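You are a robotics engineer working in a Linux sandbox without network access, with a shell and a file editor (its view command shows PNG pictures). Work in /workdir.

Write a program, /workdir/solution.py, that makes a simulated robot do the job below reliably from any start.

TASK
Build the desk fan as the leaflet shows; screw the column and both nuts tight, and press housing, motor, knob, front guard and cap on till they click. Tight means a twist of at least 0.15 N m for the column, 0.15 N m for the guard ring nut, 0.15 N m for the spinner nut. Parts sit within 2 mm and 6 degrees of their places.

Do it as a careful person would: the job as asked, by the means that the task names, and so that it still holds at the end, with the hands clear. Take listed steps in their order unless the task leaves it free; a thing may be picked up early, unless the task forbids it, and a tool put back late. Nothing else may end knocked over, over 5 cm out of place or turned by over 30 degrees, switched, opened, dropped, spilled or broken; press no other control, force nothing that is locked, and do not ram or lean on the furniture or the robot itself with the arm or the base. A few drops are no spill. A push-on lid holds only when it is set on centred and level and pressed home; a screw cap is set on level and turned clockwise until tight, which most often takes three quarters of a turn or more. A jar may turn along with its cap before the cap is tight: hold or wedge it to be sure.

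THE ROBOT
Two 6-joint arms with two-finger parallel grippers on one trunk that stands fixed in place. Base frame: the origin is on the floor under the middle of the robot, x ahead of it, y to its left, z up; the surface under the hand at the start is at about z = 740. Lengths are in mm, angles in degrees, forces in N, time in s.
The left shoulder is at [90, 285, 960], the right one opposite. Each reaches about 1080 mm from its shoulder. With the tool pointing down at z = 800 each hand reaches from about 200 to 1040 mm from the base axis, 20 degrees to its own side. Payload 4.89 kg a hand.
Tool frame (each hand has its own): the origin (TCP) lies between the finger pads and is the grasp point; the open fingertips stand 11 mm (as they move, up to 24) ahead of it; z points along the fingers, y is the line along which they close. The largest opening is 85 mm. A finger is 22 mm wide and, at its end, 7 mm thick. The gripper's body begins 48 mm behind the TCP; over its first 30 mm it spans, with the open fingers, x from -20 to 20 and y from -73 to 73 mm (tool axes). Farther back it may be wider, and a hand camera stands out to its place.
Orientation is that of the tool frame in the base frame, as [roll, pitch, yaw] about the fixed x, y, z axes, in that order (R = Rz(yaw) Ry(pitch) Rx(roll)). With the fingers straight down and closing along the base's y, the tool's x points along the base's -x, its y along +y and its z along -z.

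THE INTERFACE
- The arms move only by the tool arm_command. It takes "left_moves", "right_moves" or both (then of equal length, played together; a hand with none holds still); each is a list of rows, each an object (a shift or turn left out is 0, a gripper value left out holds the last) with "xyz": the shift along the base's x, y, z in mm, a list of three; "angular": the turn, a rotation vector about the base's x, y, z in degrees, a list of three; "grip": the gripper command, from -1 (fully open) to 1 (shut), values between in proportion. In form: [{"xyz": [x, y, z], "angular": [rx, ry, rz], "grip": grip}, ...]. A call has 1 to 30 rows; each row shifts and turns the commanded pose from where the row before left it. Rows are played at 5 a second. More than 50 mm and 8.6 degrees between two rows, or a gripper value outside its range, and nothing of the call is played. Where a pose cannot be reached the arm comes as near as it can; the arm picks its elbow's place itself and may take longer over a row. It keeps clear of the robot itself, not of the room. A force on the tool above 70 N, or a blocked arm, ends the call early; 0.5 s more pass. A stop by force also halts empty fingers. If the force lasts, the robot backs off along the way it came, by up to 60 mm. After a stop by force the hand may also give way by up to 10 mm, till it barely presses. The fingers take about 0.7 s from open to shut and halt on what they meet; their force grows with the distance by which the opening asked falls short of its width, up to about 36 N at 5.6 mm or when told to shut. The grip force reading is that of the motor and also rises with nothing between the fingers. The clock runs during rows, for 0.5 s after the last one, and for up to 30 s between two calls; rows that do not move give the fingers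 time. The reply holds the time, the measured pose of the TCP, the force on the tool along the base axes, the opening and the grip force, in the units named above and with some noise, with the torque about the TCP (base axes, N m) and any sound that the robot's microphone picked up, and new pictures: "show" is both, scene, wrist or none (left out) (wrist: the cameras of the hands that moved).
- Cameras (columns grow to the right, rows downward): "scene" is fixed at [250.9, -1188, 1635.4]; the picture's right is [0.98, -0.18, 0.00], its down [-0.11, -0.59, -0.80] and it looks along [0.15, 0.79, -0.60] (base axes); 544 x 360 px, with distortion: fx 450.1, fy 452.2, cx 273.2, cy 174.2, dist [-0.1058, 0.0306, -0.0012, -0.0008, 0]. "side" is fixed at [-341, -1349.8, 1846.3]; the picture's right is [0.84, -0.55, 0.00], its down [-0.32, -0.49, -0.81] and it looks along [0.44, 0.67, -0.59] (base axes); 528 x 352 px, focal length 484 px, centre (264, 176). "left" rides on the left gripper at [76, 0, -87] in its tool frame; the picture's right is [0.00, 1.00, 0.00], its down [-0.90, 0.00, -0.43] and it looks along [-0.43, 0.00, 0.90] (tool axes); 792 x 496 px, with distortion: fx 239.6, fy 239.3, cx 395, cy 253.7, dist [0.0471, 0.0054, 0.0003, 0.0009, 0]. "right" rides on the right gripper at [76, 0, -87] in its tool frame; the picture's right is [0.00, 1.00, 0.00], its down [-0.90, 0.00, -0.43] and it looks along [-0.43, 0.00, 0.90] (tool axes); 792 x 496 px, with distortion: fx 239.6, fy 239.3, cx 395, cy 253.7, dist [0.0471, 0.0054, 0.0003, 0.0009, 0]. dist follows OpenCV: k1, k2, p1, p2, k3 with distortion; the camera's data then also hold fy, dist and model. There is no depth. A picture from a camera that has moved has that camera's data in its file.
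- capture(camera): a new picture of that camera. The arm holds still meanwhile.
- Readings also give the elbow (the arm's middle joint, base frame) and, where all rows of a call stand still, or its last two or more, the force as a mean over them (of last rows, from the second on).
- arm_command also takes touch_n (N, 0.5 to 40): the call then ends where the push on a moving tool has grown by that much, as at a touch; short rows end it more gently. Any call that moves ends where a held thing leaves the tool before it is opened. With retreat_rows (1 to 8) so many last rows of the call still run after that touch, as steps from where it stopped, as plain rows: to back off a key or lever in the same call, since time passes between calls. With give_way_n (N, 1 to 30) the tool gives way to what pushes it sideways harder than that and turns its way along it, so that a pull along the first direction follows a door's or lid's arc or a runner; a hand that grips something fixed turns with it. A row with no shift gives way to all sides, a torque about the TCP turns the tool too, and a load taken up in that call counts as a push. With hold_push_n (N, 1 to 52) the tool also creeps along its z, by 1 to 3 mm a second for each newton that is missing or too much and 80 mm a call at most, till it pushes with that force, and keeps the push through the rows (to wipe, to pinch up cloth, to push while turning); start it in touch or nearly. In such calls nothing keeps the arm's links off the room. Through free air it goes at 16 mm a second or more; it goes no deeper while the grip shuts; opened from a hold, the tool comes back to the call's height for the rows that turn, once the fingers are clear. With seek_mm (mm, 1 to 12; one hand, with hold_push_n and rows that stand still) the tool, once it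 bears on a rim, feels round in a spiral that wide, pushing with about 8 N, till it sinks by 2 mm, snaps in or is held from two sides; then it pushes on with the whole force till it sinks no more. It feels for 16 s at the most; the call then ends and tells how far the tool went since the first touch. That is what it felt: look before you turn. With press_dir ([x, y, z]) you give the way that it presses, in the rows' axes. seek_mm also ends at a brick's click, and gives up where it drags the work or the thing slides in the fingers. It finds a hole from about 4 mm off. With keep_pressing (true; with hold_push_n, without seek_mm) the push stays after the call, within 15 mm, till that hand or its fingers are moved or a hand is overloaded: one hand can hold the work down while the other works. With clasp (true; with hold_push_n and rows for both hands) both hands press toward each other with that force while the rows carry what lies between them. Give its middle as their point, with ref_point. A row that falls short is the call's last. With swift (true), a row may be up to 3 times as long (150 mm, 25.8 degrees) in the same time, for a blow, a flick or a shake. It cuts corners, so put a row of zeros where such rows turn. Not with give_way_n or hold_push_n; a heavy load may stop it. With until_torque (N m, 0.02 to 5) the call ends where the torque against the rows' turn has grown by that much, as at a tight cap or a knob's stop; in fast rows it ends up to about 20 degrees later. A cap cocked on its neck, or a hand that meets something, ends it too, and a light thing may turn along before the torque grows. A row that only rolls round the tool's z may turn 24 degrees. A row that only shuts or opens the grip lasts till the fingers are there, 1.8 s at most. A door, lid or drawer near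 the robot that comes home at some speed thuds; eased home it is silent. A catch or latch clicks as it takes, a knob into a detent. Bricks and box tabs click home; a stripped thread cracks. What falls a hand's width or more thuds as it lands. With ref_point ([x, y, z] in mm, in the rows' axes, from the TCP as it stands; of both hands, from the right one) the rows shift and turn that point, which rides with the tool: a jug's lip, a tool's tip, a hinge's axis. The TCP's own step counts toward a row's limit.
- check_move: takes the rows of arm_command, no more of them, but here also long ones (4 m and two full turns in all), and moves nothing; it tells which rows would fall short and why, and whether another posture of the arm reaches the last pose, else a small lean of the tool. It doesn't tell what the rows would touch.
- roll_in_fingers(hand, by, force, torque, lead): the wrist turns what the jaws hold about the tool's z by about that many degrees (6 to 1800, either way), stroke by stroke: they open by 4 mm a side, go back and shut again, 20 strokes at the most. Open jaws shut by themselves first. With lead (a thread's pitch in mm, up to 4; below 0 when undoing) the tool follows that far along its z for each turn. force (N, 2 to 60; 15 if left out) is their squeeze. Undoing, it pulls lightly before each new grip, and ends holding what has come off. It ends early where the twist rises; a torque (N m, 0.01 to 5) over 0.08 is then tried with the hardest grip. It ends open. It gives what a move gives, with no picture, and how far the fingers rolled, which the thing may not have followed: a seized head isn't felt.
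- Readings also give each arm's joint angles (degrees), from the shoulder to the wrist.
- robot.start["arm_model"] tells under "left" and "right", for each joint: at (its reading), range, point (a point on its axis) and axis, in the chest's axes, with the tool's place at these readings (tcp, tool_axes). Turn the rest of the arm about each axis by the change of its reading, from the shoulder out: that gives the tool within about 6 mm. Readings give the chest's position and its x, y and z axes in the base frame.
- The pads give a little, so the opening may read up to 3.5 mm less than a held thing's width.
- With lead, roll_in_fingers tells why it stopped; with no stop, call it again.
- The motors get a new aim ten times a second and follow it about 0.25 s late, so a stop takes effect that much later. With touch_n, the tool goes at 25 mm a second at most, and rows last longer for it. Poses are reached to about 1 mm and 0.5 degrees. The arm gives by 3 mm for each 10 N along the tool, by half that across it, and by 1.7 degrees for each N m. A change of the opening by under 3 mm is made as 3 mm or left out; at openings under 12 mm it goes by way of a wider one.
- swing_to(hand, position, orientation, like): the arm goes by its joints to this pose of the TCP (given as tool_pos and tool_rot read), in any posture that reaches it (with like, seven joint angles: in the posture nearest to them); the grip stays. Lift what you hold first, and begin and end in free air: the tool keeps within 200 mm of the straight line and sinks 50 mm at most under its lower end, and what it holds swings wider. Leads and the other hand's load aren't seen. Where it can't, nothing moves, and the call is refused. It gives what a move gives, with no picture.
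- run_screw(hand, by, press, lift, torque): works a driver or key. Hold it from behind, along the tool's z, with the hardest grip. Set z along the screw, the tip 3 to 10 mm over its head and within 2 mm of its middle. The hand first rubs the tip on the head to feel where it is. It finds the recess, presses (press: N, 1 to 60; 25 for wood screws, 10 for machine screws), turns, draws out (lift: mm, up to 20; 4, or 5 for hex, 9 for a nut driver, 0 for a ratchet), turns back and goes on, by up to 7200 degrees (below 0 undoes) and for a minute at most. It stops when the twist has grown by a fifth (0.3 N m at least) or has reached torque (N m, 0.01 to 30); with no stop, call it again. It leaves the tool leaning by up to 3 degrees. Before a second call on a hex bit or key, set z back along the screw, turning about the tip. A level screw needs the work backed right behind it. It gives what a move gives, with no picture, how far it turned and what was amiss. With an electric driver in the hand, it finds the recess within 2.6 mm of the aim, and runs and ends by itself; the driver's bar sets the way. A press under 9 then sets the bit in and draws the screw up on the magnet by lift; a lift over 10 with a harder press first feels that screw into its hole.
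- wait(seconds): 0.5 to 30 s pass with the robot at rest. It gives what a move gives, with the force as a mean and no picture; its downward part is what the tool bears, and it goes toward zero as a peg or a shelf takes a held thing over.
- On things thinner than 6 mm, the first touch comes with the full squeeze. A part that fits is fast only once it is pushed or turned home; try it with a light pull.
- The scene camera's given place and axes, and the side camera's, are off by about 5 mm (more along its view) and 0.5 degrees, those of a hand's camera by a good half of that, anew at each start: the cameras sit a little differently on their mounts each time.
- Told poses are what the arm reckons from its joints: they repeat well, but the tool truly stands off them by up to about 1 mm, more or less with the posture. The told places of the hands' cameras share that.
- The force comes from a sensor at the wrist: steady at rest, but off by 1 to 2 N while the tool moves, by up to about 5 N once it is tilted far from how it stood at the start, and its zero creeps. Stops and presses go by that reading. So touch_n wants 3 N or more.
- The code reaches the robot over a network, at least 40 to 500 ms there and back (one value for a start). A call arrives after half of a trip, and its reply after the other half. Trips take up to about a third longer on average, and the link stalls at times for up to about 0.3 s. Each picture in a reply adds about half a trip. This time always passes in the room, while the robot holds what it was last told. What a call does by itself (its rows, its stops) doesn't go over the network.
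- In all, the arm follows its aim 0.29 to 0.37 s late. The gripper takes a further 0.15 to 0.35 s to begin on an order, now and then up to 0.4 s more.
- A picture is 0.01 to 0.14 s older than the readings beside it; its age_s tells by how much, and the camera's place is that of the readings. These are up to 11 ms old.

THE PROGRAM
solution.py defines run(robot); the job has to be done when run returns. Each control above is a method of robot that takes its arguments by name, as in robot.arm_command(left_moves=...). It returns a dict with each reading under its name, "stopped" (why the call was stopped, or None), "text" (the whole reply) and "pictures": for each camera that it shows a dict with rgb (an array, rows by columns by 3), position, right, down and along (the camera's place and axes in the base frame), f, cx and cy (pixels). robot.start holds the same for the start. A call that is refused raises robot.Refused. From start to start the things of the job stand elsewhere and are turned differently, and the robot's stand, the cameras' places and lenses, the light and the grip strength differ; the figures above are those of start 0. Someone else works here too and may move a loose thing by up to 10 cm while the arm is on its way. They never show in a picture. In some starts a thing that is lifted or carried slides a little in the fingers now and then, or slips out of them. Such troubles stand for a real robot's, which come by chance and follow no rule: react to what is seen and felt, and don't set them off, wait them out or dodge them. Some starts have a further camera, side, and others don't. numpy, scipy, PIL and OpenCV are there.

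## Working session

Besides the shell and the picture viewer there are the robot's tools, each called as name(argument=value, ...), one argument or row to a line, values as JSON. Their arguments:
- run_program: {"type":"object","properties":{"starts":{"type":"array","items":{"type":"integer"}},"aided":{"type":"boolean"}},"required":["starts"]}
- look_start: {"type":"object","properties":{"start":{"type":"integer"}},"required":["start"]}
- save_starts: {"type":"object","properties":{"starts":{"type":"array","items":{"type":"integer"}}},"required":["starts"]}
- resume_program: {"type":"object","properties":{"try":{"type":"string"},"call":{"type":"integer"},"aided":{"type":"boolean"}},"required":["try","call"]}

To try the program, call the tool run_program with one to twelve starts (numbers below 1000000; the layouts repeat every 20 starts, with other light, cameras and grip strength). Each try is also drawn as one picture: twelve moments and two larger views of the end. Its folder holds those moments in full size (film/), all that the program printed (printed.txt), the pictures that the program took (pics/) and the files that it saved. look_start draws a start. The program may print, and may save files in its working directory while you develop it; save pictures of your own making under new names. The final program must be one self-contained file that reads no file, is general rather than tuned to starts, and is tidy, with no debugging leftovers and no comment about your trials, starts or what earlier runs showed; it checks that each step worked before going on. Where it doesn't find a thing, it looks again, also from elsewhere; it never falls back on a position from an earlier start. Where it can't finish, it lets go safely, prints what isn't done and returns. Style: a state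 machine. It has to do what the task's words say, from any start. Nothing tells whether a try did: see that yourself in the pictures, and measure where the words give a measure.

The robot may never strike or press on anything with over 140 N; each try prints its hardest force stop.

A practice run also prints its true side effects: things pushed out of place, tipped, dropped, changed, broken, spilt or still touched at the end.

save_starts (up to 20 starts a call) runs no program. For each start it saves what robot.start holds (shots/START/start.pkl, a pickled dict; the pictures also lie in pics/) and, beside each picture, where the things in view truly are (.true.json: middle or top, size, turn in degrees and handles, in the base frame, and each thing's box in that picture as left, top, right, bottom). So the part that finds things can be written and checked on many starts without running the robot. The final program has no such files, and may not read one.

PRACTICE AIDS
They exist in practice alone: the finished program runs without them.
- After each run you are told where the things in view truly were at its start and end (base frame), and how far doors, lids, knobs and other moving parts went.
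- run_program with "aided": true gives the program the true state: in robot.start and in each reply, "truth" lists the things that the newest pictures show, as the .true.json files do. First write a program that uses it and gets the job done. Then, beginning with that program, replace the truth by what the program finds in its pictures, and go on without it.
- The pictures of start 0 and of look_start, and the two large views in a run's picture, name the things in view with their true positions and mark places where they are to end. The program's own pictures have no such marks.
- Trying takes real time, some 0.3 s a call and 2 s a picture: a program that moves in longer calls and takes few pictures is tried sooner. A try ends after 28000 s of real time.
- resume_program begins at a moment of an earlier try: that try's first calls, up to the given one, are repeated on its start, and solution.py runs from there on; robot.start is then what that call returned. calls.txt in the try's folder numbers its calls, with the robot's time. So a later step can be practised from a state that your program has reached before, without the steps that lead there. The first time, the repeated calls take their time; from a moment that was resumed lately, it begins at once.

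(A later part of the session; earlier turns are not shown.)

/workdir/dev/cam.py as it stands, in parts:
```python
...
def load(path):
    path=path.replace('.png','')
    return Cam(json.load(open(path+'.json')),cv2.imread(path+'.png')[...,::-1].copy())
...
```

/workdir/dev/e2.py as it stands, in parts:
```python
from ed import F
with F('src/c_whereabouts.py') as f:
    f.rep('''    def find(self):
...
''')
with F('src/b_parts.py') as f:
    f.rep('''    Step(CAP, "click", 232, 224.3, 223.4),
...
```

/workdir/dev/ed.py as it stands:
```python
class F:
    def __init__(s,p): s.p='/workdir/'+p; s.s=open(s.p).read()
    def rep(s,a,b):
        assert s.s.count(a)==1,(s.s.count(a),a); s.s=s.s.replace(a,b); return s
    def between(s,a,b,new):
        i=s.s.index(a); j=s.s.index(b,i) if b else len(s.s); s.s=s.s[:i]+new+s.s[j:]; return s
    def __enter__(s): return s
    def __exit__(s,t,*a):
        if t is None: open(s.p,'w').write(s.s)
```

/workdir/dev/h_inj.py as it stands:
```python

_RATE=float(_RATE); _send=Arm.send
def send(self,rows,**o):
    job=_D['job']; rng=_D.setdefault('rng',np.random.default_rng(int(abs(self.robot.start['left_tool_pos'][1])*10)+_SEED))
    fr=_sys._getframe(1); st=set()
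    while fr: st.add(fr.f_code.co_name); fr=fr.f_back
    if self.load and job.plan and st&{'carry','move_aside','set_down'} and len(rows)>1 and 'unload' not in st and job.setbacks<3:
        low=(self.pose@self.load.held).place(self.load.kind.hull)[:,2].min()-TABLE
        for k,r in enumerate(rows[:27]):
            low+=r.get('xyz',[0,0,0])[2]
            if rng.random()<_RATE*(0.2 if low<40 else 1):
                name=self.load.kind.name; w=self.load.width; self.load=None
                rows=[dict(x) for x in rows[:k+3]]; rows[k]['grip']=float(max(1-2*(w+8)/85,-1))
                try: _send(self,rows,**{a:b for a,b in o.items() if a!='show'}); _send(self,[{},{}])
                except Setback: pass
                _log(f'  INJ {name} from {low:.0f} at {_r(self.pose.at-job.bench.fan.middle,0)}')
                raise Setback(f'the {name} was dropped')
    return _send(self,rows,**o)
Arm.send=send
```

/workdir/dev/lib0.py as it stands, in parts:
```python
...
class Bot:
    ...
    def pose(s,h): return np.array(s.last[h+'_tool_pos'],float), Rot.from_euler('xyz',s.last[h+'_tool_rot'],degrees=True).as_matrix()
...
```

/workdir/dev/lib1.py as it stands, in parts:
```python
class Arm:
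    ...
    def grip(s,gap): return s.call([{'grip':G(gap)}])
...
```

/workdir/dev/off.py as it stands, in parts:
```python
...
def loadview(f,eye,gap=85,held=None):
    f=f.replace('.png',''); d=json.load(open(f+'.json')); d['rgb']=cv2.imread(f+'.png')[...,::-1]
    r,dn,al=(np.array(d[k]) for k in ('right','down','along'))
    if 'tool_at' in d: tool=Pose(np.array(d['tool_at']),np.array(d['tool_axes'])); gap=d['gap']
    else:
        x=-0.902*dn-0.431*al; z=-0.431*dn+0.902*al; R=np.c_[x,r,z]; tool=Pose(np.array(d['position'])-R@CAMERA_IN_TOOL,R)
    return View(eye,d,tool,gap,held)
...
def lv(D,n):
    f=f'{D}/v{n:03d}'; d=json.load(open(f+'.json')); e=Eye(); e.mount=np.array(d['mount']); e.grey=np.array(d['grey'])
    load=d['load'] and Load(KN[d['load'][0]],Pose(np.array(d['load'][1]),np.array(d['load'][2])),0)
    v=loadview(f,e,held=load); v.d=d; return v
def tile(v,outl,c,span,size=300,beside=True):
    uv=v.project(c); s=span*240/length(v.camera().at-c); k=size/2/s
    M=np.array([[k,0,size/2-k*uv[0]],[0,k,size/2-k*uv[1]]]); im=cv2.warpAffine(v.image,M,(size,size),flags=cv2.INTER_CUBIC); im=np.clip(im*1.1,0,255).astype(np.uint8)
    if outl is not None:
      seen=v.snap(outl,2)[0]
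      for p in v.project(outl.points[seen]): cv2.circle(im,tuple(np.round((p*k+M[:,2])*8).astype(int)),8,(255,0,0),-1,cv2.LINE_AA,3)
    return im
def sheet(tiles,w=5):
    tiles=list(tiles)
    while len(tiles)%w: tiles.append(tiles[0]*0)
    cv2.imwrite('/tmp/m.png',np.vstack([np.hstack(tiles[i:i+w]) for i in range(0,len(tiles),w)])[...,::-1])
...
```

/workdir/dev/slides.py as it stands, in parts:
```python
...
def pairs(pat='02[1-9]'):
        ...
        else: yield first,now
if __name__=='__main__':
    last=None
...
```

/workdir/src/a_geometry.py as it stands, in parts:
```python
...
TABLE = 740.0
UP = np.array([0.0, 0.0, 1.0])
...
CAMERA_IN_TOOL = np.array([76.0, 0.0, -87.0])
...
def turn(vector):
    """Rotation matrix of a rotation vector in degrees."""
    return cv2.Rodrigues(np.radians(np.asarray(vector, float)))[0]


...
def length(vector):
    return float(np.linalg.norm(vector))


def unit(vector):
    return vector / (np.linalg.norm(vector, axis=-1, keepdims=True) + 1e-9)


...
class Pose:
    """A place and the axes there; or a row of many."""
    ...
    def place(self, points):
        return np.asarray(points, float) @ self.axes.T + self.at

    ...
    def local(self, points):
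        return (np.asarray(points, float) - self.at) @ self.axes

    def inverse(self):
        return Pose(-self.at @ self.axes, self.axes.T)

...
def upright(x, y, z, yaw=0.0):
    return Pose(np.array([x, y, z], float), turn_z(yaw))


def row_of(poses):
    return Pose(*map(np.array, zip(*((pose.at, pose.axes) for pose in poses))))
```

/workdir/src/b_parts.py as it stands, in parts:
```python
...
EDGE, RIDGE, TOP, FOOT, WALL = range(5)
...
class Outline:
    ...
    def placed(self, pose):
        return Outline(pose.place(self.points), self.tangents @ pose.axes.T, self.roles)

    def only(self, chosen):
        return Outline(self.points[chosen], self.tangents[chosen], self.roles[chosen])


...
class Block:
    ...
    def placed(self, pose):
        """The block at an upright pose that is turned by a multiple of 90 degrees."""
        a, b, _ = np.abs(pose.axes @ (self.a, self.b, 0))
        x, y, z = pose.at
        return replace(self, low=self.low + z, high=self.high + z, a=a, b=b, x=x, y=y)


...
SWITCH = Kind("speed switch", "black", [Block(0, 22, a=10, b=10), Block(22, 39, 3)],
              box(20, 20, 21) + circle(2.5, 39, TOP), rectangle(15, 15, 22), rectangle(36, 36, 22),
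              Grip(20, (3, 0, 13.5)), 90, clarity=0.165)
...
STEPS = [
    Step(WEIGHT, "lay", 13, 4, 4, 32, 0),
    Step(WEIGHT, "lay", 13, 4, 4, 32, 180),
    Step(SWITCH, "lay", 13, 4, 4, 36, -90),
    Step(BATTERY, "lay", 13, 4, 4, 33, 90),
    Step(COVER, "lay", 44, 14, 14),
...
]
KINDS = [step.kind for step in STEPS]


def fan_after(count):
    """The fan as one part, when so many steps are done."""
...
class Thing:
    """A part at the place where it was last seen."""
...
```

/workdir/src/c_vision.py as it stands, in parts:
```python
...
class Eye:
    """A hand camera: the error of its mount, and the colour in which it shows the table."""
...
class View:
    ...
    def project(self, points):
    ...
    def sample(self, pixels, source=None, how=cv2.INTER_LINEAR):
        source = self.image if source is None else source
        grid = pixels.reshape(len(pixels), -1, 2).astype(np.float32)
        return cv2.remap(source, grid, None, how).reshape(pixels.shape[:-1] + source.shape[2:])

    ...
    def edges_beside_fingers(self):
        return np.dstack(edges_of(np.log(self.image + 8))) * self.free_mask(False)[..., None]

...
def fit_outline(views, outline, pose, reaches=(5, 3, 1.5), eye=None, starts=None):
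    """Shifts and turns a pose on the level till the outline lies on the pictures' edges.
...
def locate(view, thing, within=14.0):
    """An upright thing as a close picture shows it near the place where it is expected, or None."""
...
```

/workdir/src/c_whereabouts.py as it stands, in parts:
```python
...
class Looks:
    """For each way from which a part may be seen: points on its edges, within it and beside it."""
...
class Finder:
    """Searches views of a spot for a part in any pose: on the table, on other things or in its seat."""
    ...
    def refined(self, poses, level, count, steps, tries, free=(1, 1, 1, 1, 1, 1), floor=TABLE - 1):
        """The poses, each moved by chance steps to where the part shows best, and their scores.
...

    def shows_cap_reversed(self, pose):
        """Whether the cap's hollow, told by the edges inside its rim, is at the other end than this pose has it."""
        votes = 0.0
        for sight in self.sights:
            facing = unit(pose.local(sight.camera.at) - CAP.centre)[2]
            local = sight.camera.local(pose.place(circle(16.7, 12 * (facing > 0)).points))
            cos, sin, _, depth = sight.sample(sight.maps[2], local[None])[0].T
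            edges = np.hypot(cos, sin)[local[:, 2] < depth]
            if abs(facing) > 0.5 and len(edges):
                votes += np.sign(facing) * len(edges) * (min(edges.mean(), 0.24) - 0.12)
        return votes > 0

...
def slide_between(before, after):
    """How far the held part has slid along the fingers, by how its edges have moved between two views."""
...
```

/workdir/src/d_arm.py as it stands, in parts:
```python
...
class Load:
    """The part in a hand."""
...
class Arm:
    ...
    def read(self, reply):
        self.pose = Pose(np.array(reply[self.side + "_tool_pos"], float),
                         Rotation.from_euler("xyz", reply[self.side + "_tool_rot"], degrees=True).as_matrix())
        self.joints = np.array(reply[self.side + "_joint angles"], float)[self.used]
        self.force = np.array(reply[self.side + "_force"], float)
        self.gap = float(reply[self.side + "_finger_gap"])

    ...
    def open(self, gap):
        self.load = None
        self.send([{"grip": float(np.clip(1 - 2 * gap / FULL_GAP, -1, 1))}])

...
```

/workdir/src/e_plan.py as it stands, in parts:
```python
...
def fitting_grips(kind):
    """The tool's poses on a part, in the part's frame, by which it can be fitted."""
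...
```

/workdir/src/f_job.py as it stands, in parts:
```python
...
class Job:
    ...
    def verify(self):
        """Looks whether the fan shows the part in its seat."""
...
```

View /tmp/m.png

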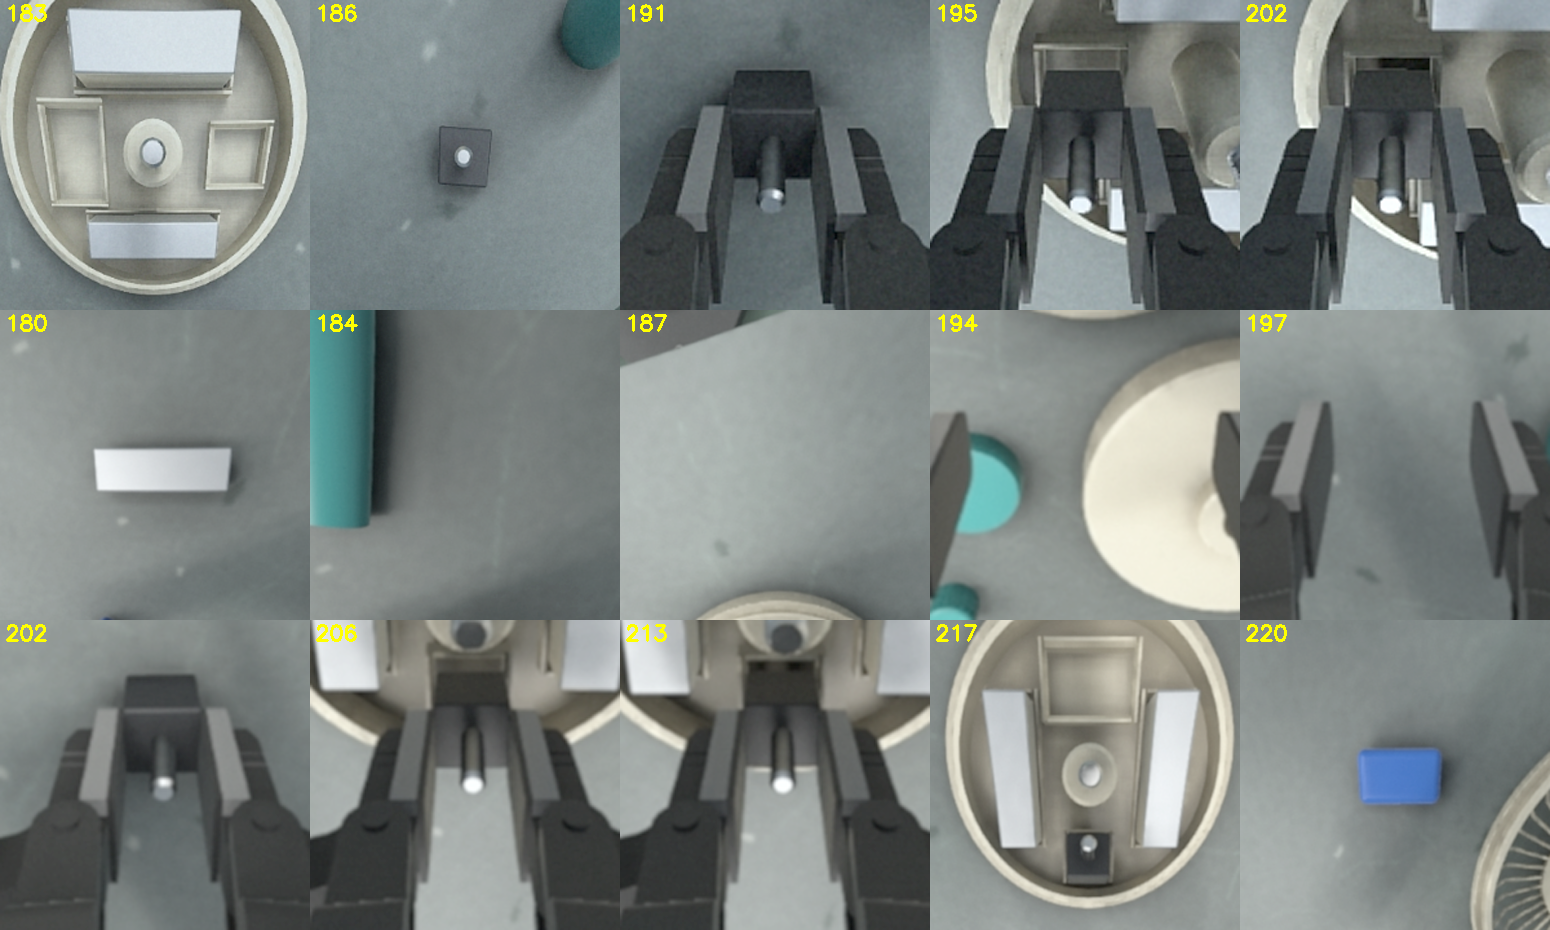

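```bash
cd /workdir/dev && cat slides.py | cut -c1-220; echo ------; cat sl.py | cut -c1-220; cat > sb.py <<'EOF'
from off import *
def pair(D,a,b,kind,flip):
    vs=[loadview(glob.glob(f'/workdir/runs/{D}/pics/{n:03d}_*.png')[0],Eye(),kind.grip.width) for n in (a,b)]
    held=fitting_grips(kind)[flip].inverse()
    for v in vs: v.load=Load(kind,held,kind.grip.width)
    return vs
def prof(before,after):
    kind, held, looks = before.load.kind, before.load.held, Looks(before.load.kind)
    edges = looks.edges[np.argmax(looks.WAYS @ unit(held.local(CAMERA_IN_TOOL) - kind.centre))]
    points = held.place(edges.repeat(16, 0) + np.random.default_rng(0).uniform(-1.5, 1.5, (16 * len(edges), 3)))
    slides = np.arange(-2, 10, 0.8)
    first, second = (view.sample(view.project(view.tool.place(points + moves[:, None, None] * UP)), view.edges_beside_fingers()) for view, moves in ((before, np.zeros(1)), (after, slides)))
    return (second * first * np.linalg.norm(first, axis=-1, keepdims=True)).sum((1, 2))
if __name__=='__main__':
  for D,a,b in (('059_start226',191,202),('059_start223',202,213)):
    for flip in (0,1):
        v=pair(D,a,b,SWITCH,flip); print(D,flip,v[0].load.held.at.round(1),slide_between(*v),prof(*v).round())
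EOF
python3 sb.py
```

```text
from off import *
def pairs(pat='02[1-9]'):
  for D in sorted(glob.glob(f'/workdir/runs/{pat}_*')):
    first=None
    for f in sorted(glob.glob(D+'/v*.json')):
        d=json.load(open(f)); L=d.get('load'); n=int(f[-8:-5])
        if not L or not d.get('truth'): first=None; continue
        k=KN[L[0]]; P=Pose(np.array(d['tool_at']),np.array(d['tool_axes'])); th=Thing(k,P@Pose(np.array(L[1]),np.array(L[2])))
        t=min(d['truth'][TN.get(k.name,k.name)],key=lambda t:length(th.centre-t['centre']))
        if t.get('seen',n)!=n: continue
        e=P.local(t['centre']); now=dict(n=n,e=e,tilt=t['tilt'],gap=d['gap'],k=k,twist=wrap(t['yaw']-yaw_of(P)),D=D,z=t['centre'][2])
        if first is None or first['k'] is not k: first=now if t['foot_top_z'][0]<741.5 else None
        else: yield first,now
if __name__=='__main__':
    last=None
    for a,b in pairs():
        if (length(b['e']-a['e'])>2.0 or abs(a['tilt']-b['tilt'])>2) and last is not a:
            last=a; print(f"{a['D'][-10:].replace('start','')} {a['n']}>{b['n']} {a['k'].name[-9:]} {np.round(b['e']-a['e']).astype(int).tolist()} t{a['tilt']}>{b['tilt']} g{a['gap']}>{b['gap']}".replace(', ',','),end=' 
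------
from off import *
import re,collections
def level_edges(view):
    return np.maximum(-edges_of(np.log(view.image[100:400,150:640]+8))[0],0)
def slide(a,b,fake=0):
    mask=(a.free_mask(False)>cv2.erode(a.free_mask(True),np.ones((1,1),np.uint8)))[100:400,150:640]
    ea,eb=level_edges(a),level_edges(b)
    if fake: eb=np.roll(eb,fake,0)
    ea=(ea-ea[mask].mean())*mask
    return np.array([(ea*np.roll(eb,-s,0)).sum() for s in range(-16,17)])/(ea*ea).sum()
R=collections.defaultdict(list)
for D in sum([sorted(glob.glob('/workdir/runs/'+p+'*')) for p in sys.argv[1:]],[]):
    ns=[int(x) for x in re.findall(r'v(\d+) inhand',open(D+'/log.txt').read())]
    for n,m in zip(ns,ns[1:]):
        if m-n>2: continue
        a,b=lv(D,n),lv(D,m)
        if not a.load or not b.load or a.tool.at[2]>b.tool.at[2]-5: continue
        c=slide(a,b); k=np.argmax(c)-16; R[a.load.kind.name].append((k,c[15:18].max(),np.r_[c[:14],c[19:]].max(),D[-10:],m))
for k,v in R.items():
    print(k[-8:],len(v),collections.Counter(int(x[0]) for x in v).most_common(),'peak min %.2f'%min(x[1] for x in v),'ratio max %.2f'%sorted(x[2]/max(x[1],.01) for x in v)[-1],[(x[3],x[4],int(x[0]),round(float(x[1]),2),r
059_start226 0 [ 3.   0.  38.1] 7.1999999999999975 [57. 63. 71. 70. 59. 51. 50. 53. 55. 59. 66. 75. 76. 69. 55.]
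059_start226 1 [-3.  -0.  38.1] -4.440892098500626e-16 [62. 69. 86. 89. 77. 66. 57. 52. 49. 47. 44. 44. 45. 47. 46.]
059_start223 0 [ 3.   0.  38.1] 2.3999999999999986 [53. 60. 61. 60. 61. 67. 68. 58. 44. 32. 26. 22. 27. 36. 46.]
059_start223 1 [-3.  -0.  38.1] 2.799999999999999 [22. 28. 34. 35. 35. 40. 42. 34. 22. 16. 13. 11. 10. 11. 14.]
```

```bash
cd /workdir/dev && grep -n -i "verify" ../runs/048_start119/log.txt | head -5 | cut -c1-200; sed -n 60,75p ../runs/048_start119/log.txt | cut -c1-160; cat > sb2.py <<'EOF'
from slides import *
from sb import prof
import collections
R=[]
for a,b in pairs('0[2-5][0-9]'):
    try: va,vb=lv(a['D'],a['n']),lv(b['D'],b['n'])
    except Exception as e: continue
    k=a['k']
    if not va.load or abs(va.tool.axes[2,2])<0.99 or abs(vb.tool.axes[2,2])<0.99 or va.load.held.axes[2,2]>-0.99 or b['n']-a['n']>3: continue
    kind, held, looks = va.load.kind, va.load.held, Looks(va.load.kind)
    edges = looks.edges[np.argmax(looks.WAYS @ unit(held.local(CAMERA_IN_TOOL) - kind.centre))]
    points = held.place(edges.repeat(16, 0) + np.random.default_rng(0).uniform(-1.5, 1.5, (16 * len(edges), 3)))
    slides = np.arange(-2, 10, 0.4)
    first, second = (view.sample(view.project(view.tool.place(points + moves[:, None, None] * UP)), view.edges_beside_fingers()) for view, moves in ((va, np.zeros(1)), (vb, slides)))
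    p=(second * first * np.linalg.norm(first, axis=-1, keepdims=True)).sum((1, 2))
    R.append((k.name,(b['e']-a['e']),b['tilt']-a['tilt'],p,a['D'],a['n'],b['n']))
pickle.dump(R,open('/tmp/sl.pkl','wb')); print(len(R))
EOF
time python3 sb2.py
```

```text
28:[0] verify c81 t203 real 281 
49:[1] verify c108 t259 real 305 
73:[2] verify c146 t335 real 345 
90:[3] verify c161 t367 real 361 
109:[4] verify c179 t403 real 381 
    v042 locate speed switch ok at [548.8, 228.8] yaw -165.2 moved 0.5 sup 0.83 sight 1.00 col 1.00/0.47 err [-0.2, -0.2, 0.5] tyaw 15.0 tilt 0 foot 740.0
[2] pick c124 t296 real 323 left speed switch tilt 0 aside None
      c127 l 8x {'touch_n': 5} p[545.3, 227.9, 777.7] r[179.6, 0.1, 14.9] F[-0.9, -0.2, -0.1] T[0.03, -0.12, -0.01] g36.5
      c128 l 1x {} p[545.3, 227.9, 777.6] r[179.6, 0.1, 14.9] F[-0.7, -0.2, -0.2] T[0.03, -0.09, 0.0] g20.0
[2] carry c129 t305 real 327 
      c132 l 5x {'touch_n': 5} p[559.5, 61.0, 795.8] r[-179.9, -0.2, -111.6] F[-1.4, -0.8, 0.2] T[0.11, -0.19, 0.0] g20.0
[2] insert c133 t316 real 334 
      c138 l 7x {'touch_n': 4} p[561.1, 60.6, 787.4] r[179.7, -0.1, -111.7] F[-0.3, -0.1, -1.0] T[0.07, -0.05, 0.01] g20.0 stopped in row 5 (left hand): the for
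    v045 slide 0.8 gap 20.0 err [0.6, 0.2, 0.4] tyaw -112.0 tilt 0 foot 750.0
      c140 l 4x {'hold_push_n': 8} p[561.0, 60.8, 781.5] r[179.6, 0.0, -111.7] F[-3.3, 2.9, 9.9] T[0.21, -0.07, -0.01] g20.0
      c144 l 3x {'touch_n': 4} p[561.1, 60.7, 781.6] r[179.7, -0.1, -111.7] F[-1.0, -0.5, 0.0] T[0.07, -0.18, 0.0] g20.0 stopped in row 3 (left hand): the force
[2] release c144 t332 real 343 h 4.0 (start 4 home 4)
      c145 l 1x {} p[561.1, 60.7, 781.6] r[179.7, -0.1, -111.7] F[-1.4, -1.0, -0.3] T[0.1, -0.19, 0.0] g29.6
[2] verify c146 t335 real 345 
    v046 locate fan ok at [546.1, 23.6] yaw 158.3 moved 0.5 sup 0.87 sight 0.81 col 1.00/0.00 err [0.1, -0.4, 0.0] tyaw 159.0 tilt 0 foot 740.0
[2] advance c148 t338 real 346 
1597
real	8m11.184s
user	7m51.056s
sys	0m12.179s
```

```bash
cd /workdir/dev && cat > sb3.py <<'EOF'
import pickle,numpy as np,collections,glob,re
R=pickle.load(open('/tmp/sl.pkl','rb')); s=np.arange(-2,10,0.4)
G=collections.defaultdict(list)
for k,e,t,p,D,a,b in R:
    est=s[np.argmax(p)]; ratio=p.max()/max(p[np.abs(s)<1.3].max(),1e-3); G[k].append((e[2],est,ratio,e,t,D[-12:],b))
for k,v in G.items():
    still=[x for x in v if abs(x[0])<1.2 and np.linalg.norm(x[3])<2]; moved=[x for x in v if x[0]>2.5]
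    print(k[-9:],len(still),'false',[(round(x[1],1),round(x[2],2)) for x in still if x[1]>2.5].__repr__().replace('np.float64','').replace('np.float32','').replace(' ',''),'| true',[(round(x[0],1),round(x[1],1),round(float(x[2]),1)) for x in moved].__repr__().replace('np.float64','').replace(' ','').replace('((','(').replace('),(',' ')[:420])
# how often the early branch is met, per kind
C=collections.Counter();N=collections.Counter()
for f in glob.glob('../runs/04[0-8]*/log.txt'):
    L=open(f).read().split('\n['); 
    for blk in L:
        m=re.match(r'(\d+)\] insert',blk)
        if m: N[int(m[1])]+=1; C[int(m[1])]+= ' slide ' in blk
print({k:(C[k],N[k]) for k in sorted(N)})
EOF
python3 sb3.py
```

```text
st weight 207 false [] | true [(2.8 4.8),15.4 2.6 4.4),13.1 3.2 5.6),3.3 3.2 2.0),1.1 3.0 1.6),1.1 3.0 2.0),1.1 3.1 2.4),1.3 3.1 2.4),1.4 3.1 2.4),1.3 2.6 3.2),3.0 3.0 3.6),2.4)]
ed switch 104 false [((2.8),(1.34)),((9.2),(1.07)),((3.2),(1.37))] | true [(3.4 4.8),2.7 2.5 1.2),1.0)]
tery pack 103 false [((2.8),(1.33)),((4.8),(1.17))] | true []
ase cover 131 false [] | true []
peed knob 139 false [] | true []
column 86 false [] | true [(5.2 5.6),2.1 4.3 4.0),1.7 2.7 2.8),1.7 2.6 3.6),1.8 2.9 4.0),2.0 9.7 8.8),2.9 9.3 9.2),2.8 3.4 2.8),1.7 3.4 3.6),1.9 3.6 3.6),2.1 2.6 2.8),2.1)]
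r housing 106 false [] | true []
motor 111 false [] | true [(3.4 3.6),1.5 3.9 3.6),1.3)]
ear guard 88 false [] | true [(2.6 4.8),2.3 3.8 3.6),1.2)]
 ring nut 74 false [] | true []
propeller 90 false [] | true []
inner nut 96 false [] | true []
ont guard 83 false [] | true [(7.2 4.4),1.2 7.0 6.0),1.4 6.6 3.6),1.2)]
hub cap 86 false [] | true []
{0: (13, 35), 1: (6, 35), 2: (13, 37), 3: (13, 35), 4: (9, 40), 5: (23, 35), 6: (7, 35), 7: (20, 35), 8: (16, 34), 9: (4, 35), 10: (0, 34), 11: (6, 34), 12: (11, 34), 13: (0, 35), 14: (8, 34)}
```

```bash
cd /workdir/dev && cat > vp.py <<'EOF'
from off import *
import re,collections
def parts(view,pose,count):
    out=[]
    for step in STEPS[:count]:
        seat=pose@step.seat(step.home); o=step.kind.outline; o=o.only(o.roles==TOP)
        fit=fit_outline([view],o,seat,(3,2,1.5))
        out.append((step.kind.name[-6:],round(float(fit.support),2),round(length(fit.pose.at-seat.at),1),round(float(fit.in_sight),2)))
    return out
if __name__=='__main__':
  for D,n,c,xy,yaw in (('059_start226',206,3,(718,-31),-86),('059_start226',226,4,(720,-32),-86),('059_start226',266,4,(720,-32),-86),('059_start223',217,3,(576,102),-14),('059_start223',234,4,(576,102),-14),('059_start223',238,4,(576,102),-14),('059_start223',277,4,(576,102),-14),('059_start223',320,4,(576,102),-14)):
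    e=Eye(); v=loadview(glob.glob(f'/workdir/runs/{D}/pics/{n:03d}_*.png')[0],e,50); e.grey=np.median(v.image[50:300,100:700].reshape(-1,3),axis=0)
    f=locate(v,Thing(fan_after(c),upright(*xy,TABLE,yaw)))
    print(D[-3:],n,f and parts(v,f.pose,c))
  G=collections.defaultdict(list)
  for D in sorted(glob.glob('/workdir/runs/04[0-8]*')):
    if not glob.glob(D+'/log.txt'): continue
    for m in re.finditer(r'\[([0-3])\] verify.*\n(?:.*\n){0,3}? +v(\d+) locate fan ok at \[(\S+), (\S+)\] yaw (\S+).*\n\[\d\] advance',open(D+'/log.txt').read()):
        v=lv(D,int(m[2]))
        for p in parts(v,upright(float(m[3]),float(m[4]),TABLE,float(m[5])),int(m[1])+1): G[p[0]].append((*p[1:],D[-12:],m[2]))
  for k,v in G.items():
    print(k,len(v),'support',np.percentile([x[0] for x in v],[0,2,10,50]).round(2),'offset',np.percentile([x[1] for x in v],[50,90,98,100]).round(1),'sight',min(x[2] for x in v),sorted(v)[:3],sorted(v,key=lambda x:-x[1])[:2])
EOF
python3 vp.py
```

```text
226 206 [('weight', 0.67, 2.3, 0.65), ('weight', 0.43, 2.2, 0.65), ('switch', 0.44, 0.3, 0.71)]
226 226 [('weight', 0.03, 1.3, 0.65), ('weight', 0.73, 2.1, 0.65), ('switch', 0.35, 0.4, 0.71), ('y pack', 0.48, 0.9, 0.69)]
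226 266 [('weight', 0.77, 2.5, 0.65), ('weight', 0.3, 1.0, 0.65), ('switch', 0.26, 0.8, 0.71), ('y pack', 0.42, 1.3, 0.69)]
223 217 [('weight', 0.77, 0.5, 0.65), ('weight', 0.77, 0.9, 0.65), ('switch', 0.85, 1.0, 0.71)]
223 234 [('weight', 0.8, 0.4, 0.65), ('weight', 0.97, 0.8, 0.65), ('switch', 0.85, 1.0, 0.71), ('y pack', 0.48, 0.7, 0.69)]
223 238 [('weight', 1.0, 0.5, 0.5), ('weight', 0.87, 0.4, 0.5), ('switch', 0.25, 1.2, 0.5), ('y pack', 1.0, 0.2, 0.5)]
223 277 [('weight', 1.0, 0.8, 0.65), ('weight', 1.0, 0.6, 0.65), ('switch', 0.71, 1.2, 0.71), ('y pack', 0.97, 1.0, 0.69)]
223 320 [('weight', 0.83, 1.3, 0.5), ('weight', 1.0, 0.5, 0.5), ('switch', 0.79, 1.2, 0.5), ('y pack', 0.83, 3.3, 0.5)]
weight 245 support [0.47 0.52 0.97 1.  ] offset [0.6 1.  1.2 1.3] sight 0.65 [(0.47, 0.1, 0.65, '048_start125', '046'), (0.47, 0.2, 0.65, '/040_start34', '042'), (0.47, 0.2, 0.65, '/040_start34', '042')] [(1.0, 1.3, 0.65, '/043_start49', '040'), (0.97, 1.3, 0.65, '/043_start49', '044')]
switch 70 support [0.62 0.71 0.79 0.91] offset [1.  1.6 2.  2. ] sight 0.69 [(0.62, 0.3, 0.71, '/042_start35', '076'), (0.71, 0.5, 0.71, '/044_start45', '038'), (0.71, 0.6, 0.71, '048_start119', '050')] [(0.85, 2.0, 0.71, '/040_start32', '037'), (0.82, 2.0, 0.71, '/043_start43', '044')]
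y pack 35 support [0.85 0.85 0.91 0.97] offset [0.6 1.1 1.2 1.2] sight 0.56 [(0.85, 0.1, 0.56, '/040_start30', '072'), (0.85, 1.1, 0.69, '/043_start49', '044'), (0.91, 0.6, 0.69, '048_start135', '064')] [(1.0, 1.2, 0.69, '/040_start31', '061'), (1.0, 1.2, 0.69, '/040_start33', '055')]
```

```bash
cd /workdir/dev && cat > vp2.py <<'EOF'
from off import *
T=[]
for D,n,c,xy,yaw in (('059_start226',206,3,(718,-31),-86),('059_start226',226,4,(720,-32),-86),('059_start226',266,4,(720,-32),-86),('059_start223',217,3,(576,102),-14),('059_start223',234,4,(576,102),-14),('059_start223',238,4,(576,102),-14),('059_start223',277,4,(576,102),-14),('059_start223',350,4,(576,102),-14),('059_start223',354,4,(576,102),-14),('059_start223',371,5,(580,104),-14)):
    e=Eye(); v=loadview(glob.glob(f'/workdir/runs/{D}/pics/{n:03d}_*.png')[0],e,50); e.grey=np.median(v.image[50:300,100:700].reshape(-1,3),axis=0)
    f=locate(v,Thing(fan_after(c),upright(*xy,TABLE,yaw)))
    pose=f.pose if f else upright(*xy,TABLE,yaw)
    seat=pose@STEPS[2].seat(4); o=SWITCH.outline.only(SWITCH.outline.roles==TOP)
    im=tile(v,o.placed(seat),seat.place((0,0,22)),32,300); im=np.clip(255*(im/255.)**0.7,0,255).astype(np.uint8); cv2.putText(im,str(n),(5,20),0,0.7,(255,255,0),2); T.append(im)
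sheet(T)
EOF
python3 vp2.py
```

```text
(no output)
```

View /tmp/m.png

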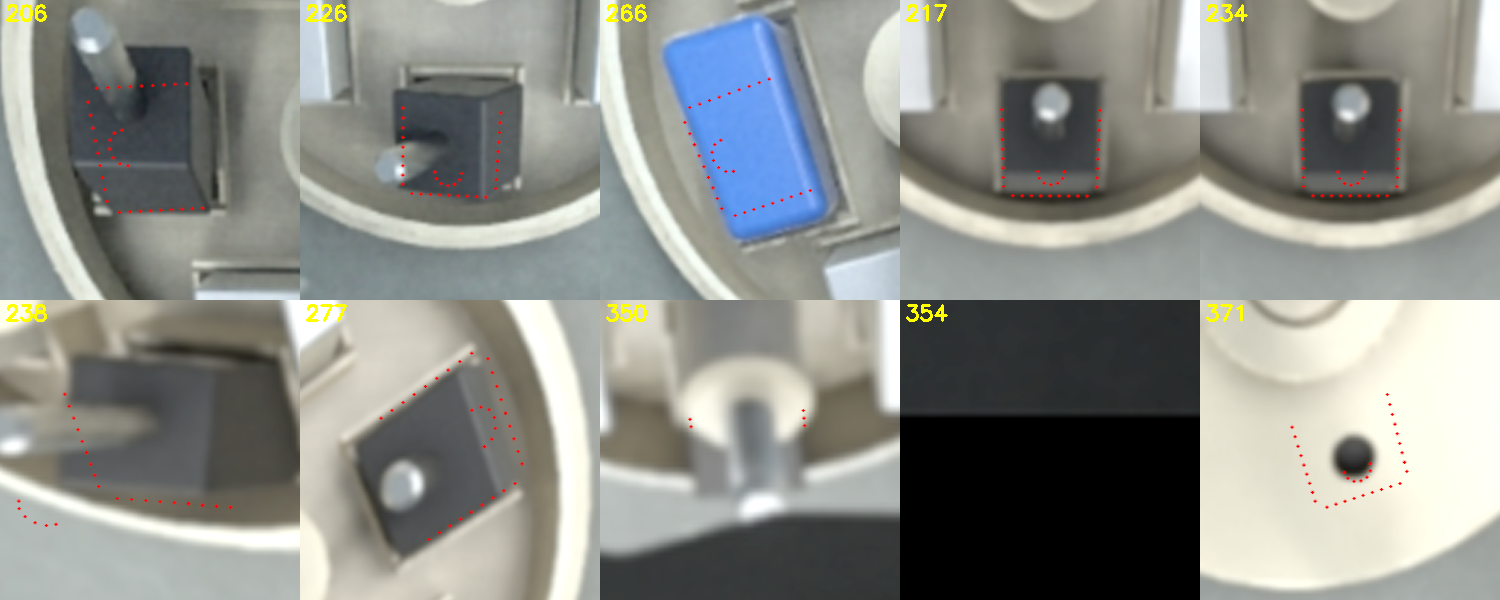

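```bash
cd /workdir/dev && cat > e20.py <<'EOF'
from ed import F
with F('src/c_whereabouts.py') as f:
    f.rep('''    def shows_cap_reversed(self, pose):''','''    def shows_tipped(self, seat):
        """Whether the part shows better with one edge on the wall of its pocket than upright in it."""
        body, poses = self.kind.blocks[0], [seat]
        for edge in np.array([(body.a, 0, 0), (-body.a, 0, 0), (0, body.b, 0), (0, -body.b, 0)]):
            axes = turn(np.degrees(np.arcsin(POCKET_DEPTH / 2 / length(edge))) * np.cross(UP, unit(edge)))
            poses.append(seat @ Pose(edge - 2 * unit(edge) - axes @ edge, axes))
        _, scores = self.refined(row_of(poses), 2, 160, (1, 0.7, 0.5, 0.3), 30, (1, 1, 0, 0, 0, 0.5))
        return scores

    def shows_cap_reversed(self, pose):''')
with F('src/b_parts.py') as f:
    f.rep('''KINDS = [step.kind for step in STEPS]
''','''KINDS = [step.kind for step in STEPS]
POCKETS, POCKET_DEPTH = STEPS[:4], 8.2
''')
EOF
python3 e20.py; cat > vp3.py <<'EOF'
from off import *
import re,collections
def chk(v,pose,i):
    step=STEPS[i]; seat=pose@step.seat(step.home)
    return Finder([v],step.kind,seat.at,None,[Thing(fan_after(0),pose)]).shows_tipped(seat)
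if __name__=='__main__':
  for D,n,c,xy,yaw in (('059_start226',206,3,(718,-31),-86),('059_start226',226,4,(720,-32),-86),('059_start223',217,3,(576,102),-14),('059_start223',234,4,(576,102),-14),('059_start223',277,4,(576,102),-14)):
    e=Eye(); v=loadview(glob.glob(f'/workdir/runs/{D}/pics/{n:03d}_*.png')[0],e,50); e.grey=np.median(v.image[50:300,100:700].reshape(-1,3),axis=0)
    f=locate(v,Thing(fan_after(c),upright(*xy,TABLE,yaw))); t=time.time()
    print(D[-3:],n,chk(v,f.pose,2).round(2),round(time.time()-t,1),flush=True)
  V=[]
  for D in sorted(glob.glob('/workdir/runs/04[0-8]*')):
    if not glob.glob(D+'/log.txt'): continue
    for m in re.finditer(r'\[([0-3])\] verify.*\n(?:.*\n){0,3}? +v(\d+) locate fan ok at \[(\S+), (\S+)\] yaw (\S+).*\n\[\d\] advance',open(D+'/log.txt').read()): V.append((D,m))
  for i in range(4):
    r=[]
    for D,m in V:
        if int(m[1]) in (i,3):
            s=chk(lv(D,int(m[2])),upright(float(m[3]),float(m[4]),TABLE,float(m[5])),i); r.append((s[1:].max()/s[0],s[0],np.argmax(s[1:])))
    r=np.array(r); print(KINDS[i].name,len(r),'tipped/upright',np.percentile(r[:,0],[50,90,98,100]).round(2),'upright',np.percentile(r[:,1],[0,10,50]).round(2),r[np.argsort(-r[:,0])[:6],2],flush=True)
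EOF
python3 vp3.py; cat mk.py | cut -c1-250; cat build.sh
```

```text
226 206 [0.47 0.5  0.33 0.33 1.04] 0.4
226 226 [0.52 0.64 0.57 0.43 0.7 ] 0.1
223 217 [0.85 0.88 1.22 0.39 0.38] 0.1
223 234 [0.9  0.84 1.22 0.39 0.4 ] 0.1
223 277 [0.97 0.89 1.08 0.39 0.38] 0.1
ballast weight 70 tipped/upright [1.04 1.11 1.25 1.32] upright [0.39 0.83 0.9 ] [2. 3. 3. 3. 3. 3.]
ballast weight 70 tipped/upright [1.07 1.16 1.36 1.63] upright [0.36 0.84 0.9 ] [3. 3. 3. 3. 3. 3.]
speed switch 70 tipped/upright [0.67 0.74 0.79 0.86] upright [0.46 0.71 1.13] [0. 0. 0. 1. 0. 0.]
battery pack 35 tipped/upright [0.88 0.98 1.01 1.02] upright [0.76 0.94 1.06] [1. 1. 1. 1. 2. 1.]
# mk.py run done out fanx fany yaw name x y : a state by hand
from off import *
run,done,out=sys.argv[1],int(sys.argv[2]),sys.argv[3]
S_=[pickle.load(open(f,'rb')) for f in glob.glob(f'/workdir/runs/{run}/state_*.pkl')]; s=[x for x in S_ if x['done']==done][0]
p=upright(*map(float,sys.argv[4:6]),TABLE,float(sys.argv[6])); s['fan']=('fan',p.at,p.axes)
if len(sys.argv)>7:
    p=upright(*map(float,sys.argv[8:10]),TABLE); s['loose']=[l for l in s['loose'] if l[0]!=sys.argv[7]]+[(sys.argv[7],p.at,p.axes)]
pickle.dump(s,open('/workdir/'+out,'wb')); print(s['room'][:3],s['loose'])
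#!/bin/bash
# build.sh [final | state.pkl]
cd /workdir; cat src/[a-y]_*.py > solution.py
if [ "$1" != final ]; then
  python3 - "$1" <<'P' >> solution.py
import re,sys
s=open('/workdir/src/f_job.py').read(); s=s[s.index('# -- states'):]
print('_STATES=',re.findall(r'def (\w+)\(self\):',s)); print('_RESUME=',repr(sys.argv[1] and '/workdir/'+sys.argv[1]))
P
  cat dev/z_debug.py >> solution.py
fi
python3 -m py_compile solution.py
```

```bash
cd /workdir/dev && grep -n "done\|fan_after\|KINDS" ../src/*.py | cut -c8-175; grep -n "done\|fan_after" z_debug.py | cut -c1-260; cat h_seat.py inj.sh | cut -c1-220
```

```text
b_parts.py:265:KINDS = [step.kind for step in STEPS]
b_parts.py:269:def fan_after(count):
b_parts.py:270:    """The fan as one part, when so many steps are done."""
b_parts.py:271:    done = STEPS[:count]
b_parts.py:273:    blocks += [block.placed(step.seat(step.home)) for step in done for block in step.kind.blocks]
b_parts.py:278:        tops = [s.kind.outline.only(s.kind.outline.roles == TOP).placed(s.seat(s.home)) for s in done]
b_parts.py:299:    top, seat = done[-1].kind, done[-1].seat(done[-1].home)
e_plan.py:93:        return Thing(fan_after(KINDS.index(kind)), self.fan.pose)
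e_plan.py:361:            turn_of = KINDS.index(other.kind)
e_plan.py:364:                trial.loose = [kept for kept in self.loose if KINDS.index(kept.kind) >= turn_of]
f_job.py:28:    def begin_step(self, done):
f_job.py:29:        self.done = done            # steps of the leaflet
f_job.py:43:        return STEPS[self.done]
f_job.py:128:        bench, kinds = self.bench, KINDS[self.done:]
f_job.py:136:            bench.fan, *loose = find_parts(chart, bench.room, [fan_after(0)] + kinds)
f_job.py:317:        if len(supposed) == KINDS[self.done:].count(kind):
f_job.py:348:        if self.done == len(STEPS):
f_job.py:534:            fan, view = self.examine(arm, Thing(fan_after(self.done + 1), bench.fan.pose), yaw_of(arm.pose))
f_job.py:547:        self.bench.fan = Thing(fan_after(self.done + 1), self.bench.fan.pose)
f_job.py:548:        self.begin_step(self.done + 1)
f_job.py:589:        """Lets go, takes the hands clear and tells what is not done."""
f_job.py:598:        missing = [kind.name for kind in KINDS[self.done:]]
35:    d.update(tool_at=v.tool.at.tolist(),tool_axes=v.tool.axes.tolist(),gap=v.gap,side=self.side,mount=self.eye.mount.tolist(),grey=self.eye.grey.tolist(),load=self.load and [self.load.kind.name,self.load.held.at.tolist(),self.load.held.axes.tolist()],done=_
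61:    return dict(done=self.done,eyes=[(a.eye.mount,a.eye.grey) for a in self.arms],room=(r.front,r.left,r.easel.at,r.easel.axes,[_pack(t) for t in r.strangers]),fan=_pack(b.fan),loose=[_pack(t) for t in b.loose])
78:        if name=='choose' and self.done and self.setbacks+self.moves_aside==0: k=STEPS[self.done-1].kind.name; x='now '+str([(t['centre'],t['tilt']) for t in _D['truth'].get(_TN.get(k,k),[])])
80:        _log(f"[{self.done}] {name} c{_D['calls']} t{_D['t']:.0f} real {_time.time()-_D['t0']:.0f} {x}")
88:        s=_pickle.load(open(_RESUME,'rb')); job.done=s['done']; job.calibrated=True; K={k.name:k for k in [st.kind for st in STEPS]+[STRANGER,fan_after(job.done)]}

_adv=Job.advance
def _probe(job,views,tag):
    b=job.bench; st=job.step; f=Finder(views,st.kind,job.seat.at+15*UP,b.room,b.things())
    T=f.try_seats([job.seat.raised(r) for r in np.linspace(0,st.entry-st.home,8)])
    T=[t for t in T if job.rise_in_seat(t) is not None]; t=max(T,key=lambda t:t.score,default=None)
    _case(views,st.kind,job.seat.at+15*UP); _os.rename(f"case_{_D['n']:03d}.pkl",f"seat_{tag}_{job.done:02d}.pkl")
    _log('SEAT',tag,job.done,st.kind.name,len(views),t and f'{t.score:.2f} rise {job.rise_in_seat(t):.1f} tilt {t.tilt:.0f}')
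def advance(self):
    seated=Thing(self.step.kind,self.seat); self.bench.loose.append(seated)
    try: views=self.look_round(self.seat.at+15*UP)
    finally: self.bench.loose.remove(seated)
    _probe(self,views,'in'); r=_adv(self)
    if self.done<15: _probe(self,views,'out')
    return r
Job.advance=advance
#!/bin/bash
# inj.sh rate seed [state]
cd /workdir/dev; ./build.sh $3; echo "_RATE=$1; _SEED=$2" >> ../solution.py; cat h_inj.py >> ../solution.py
```

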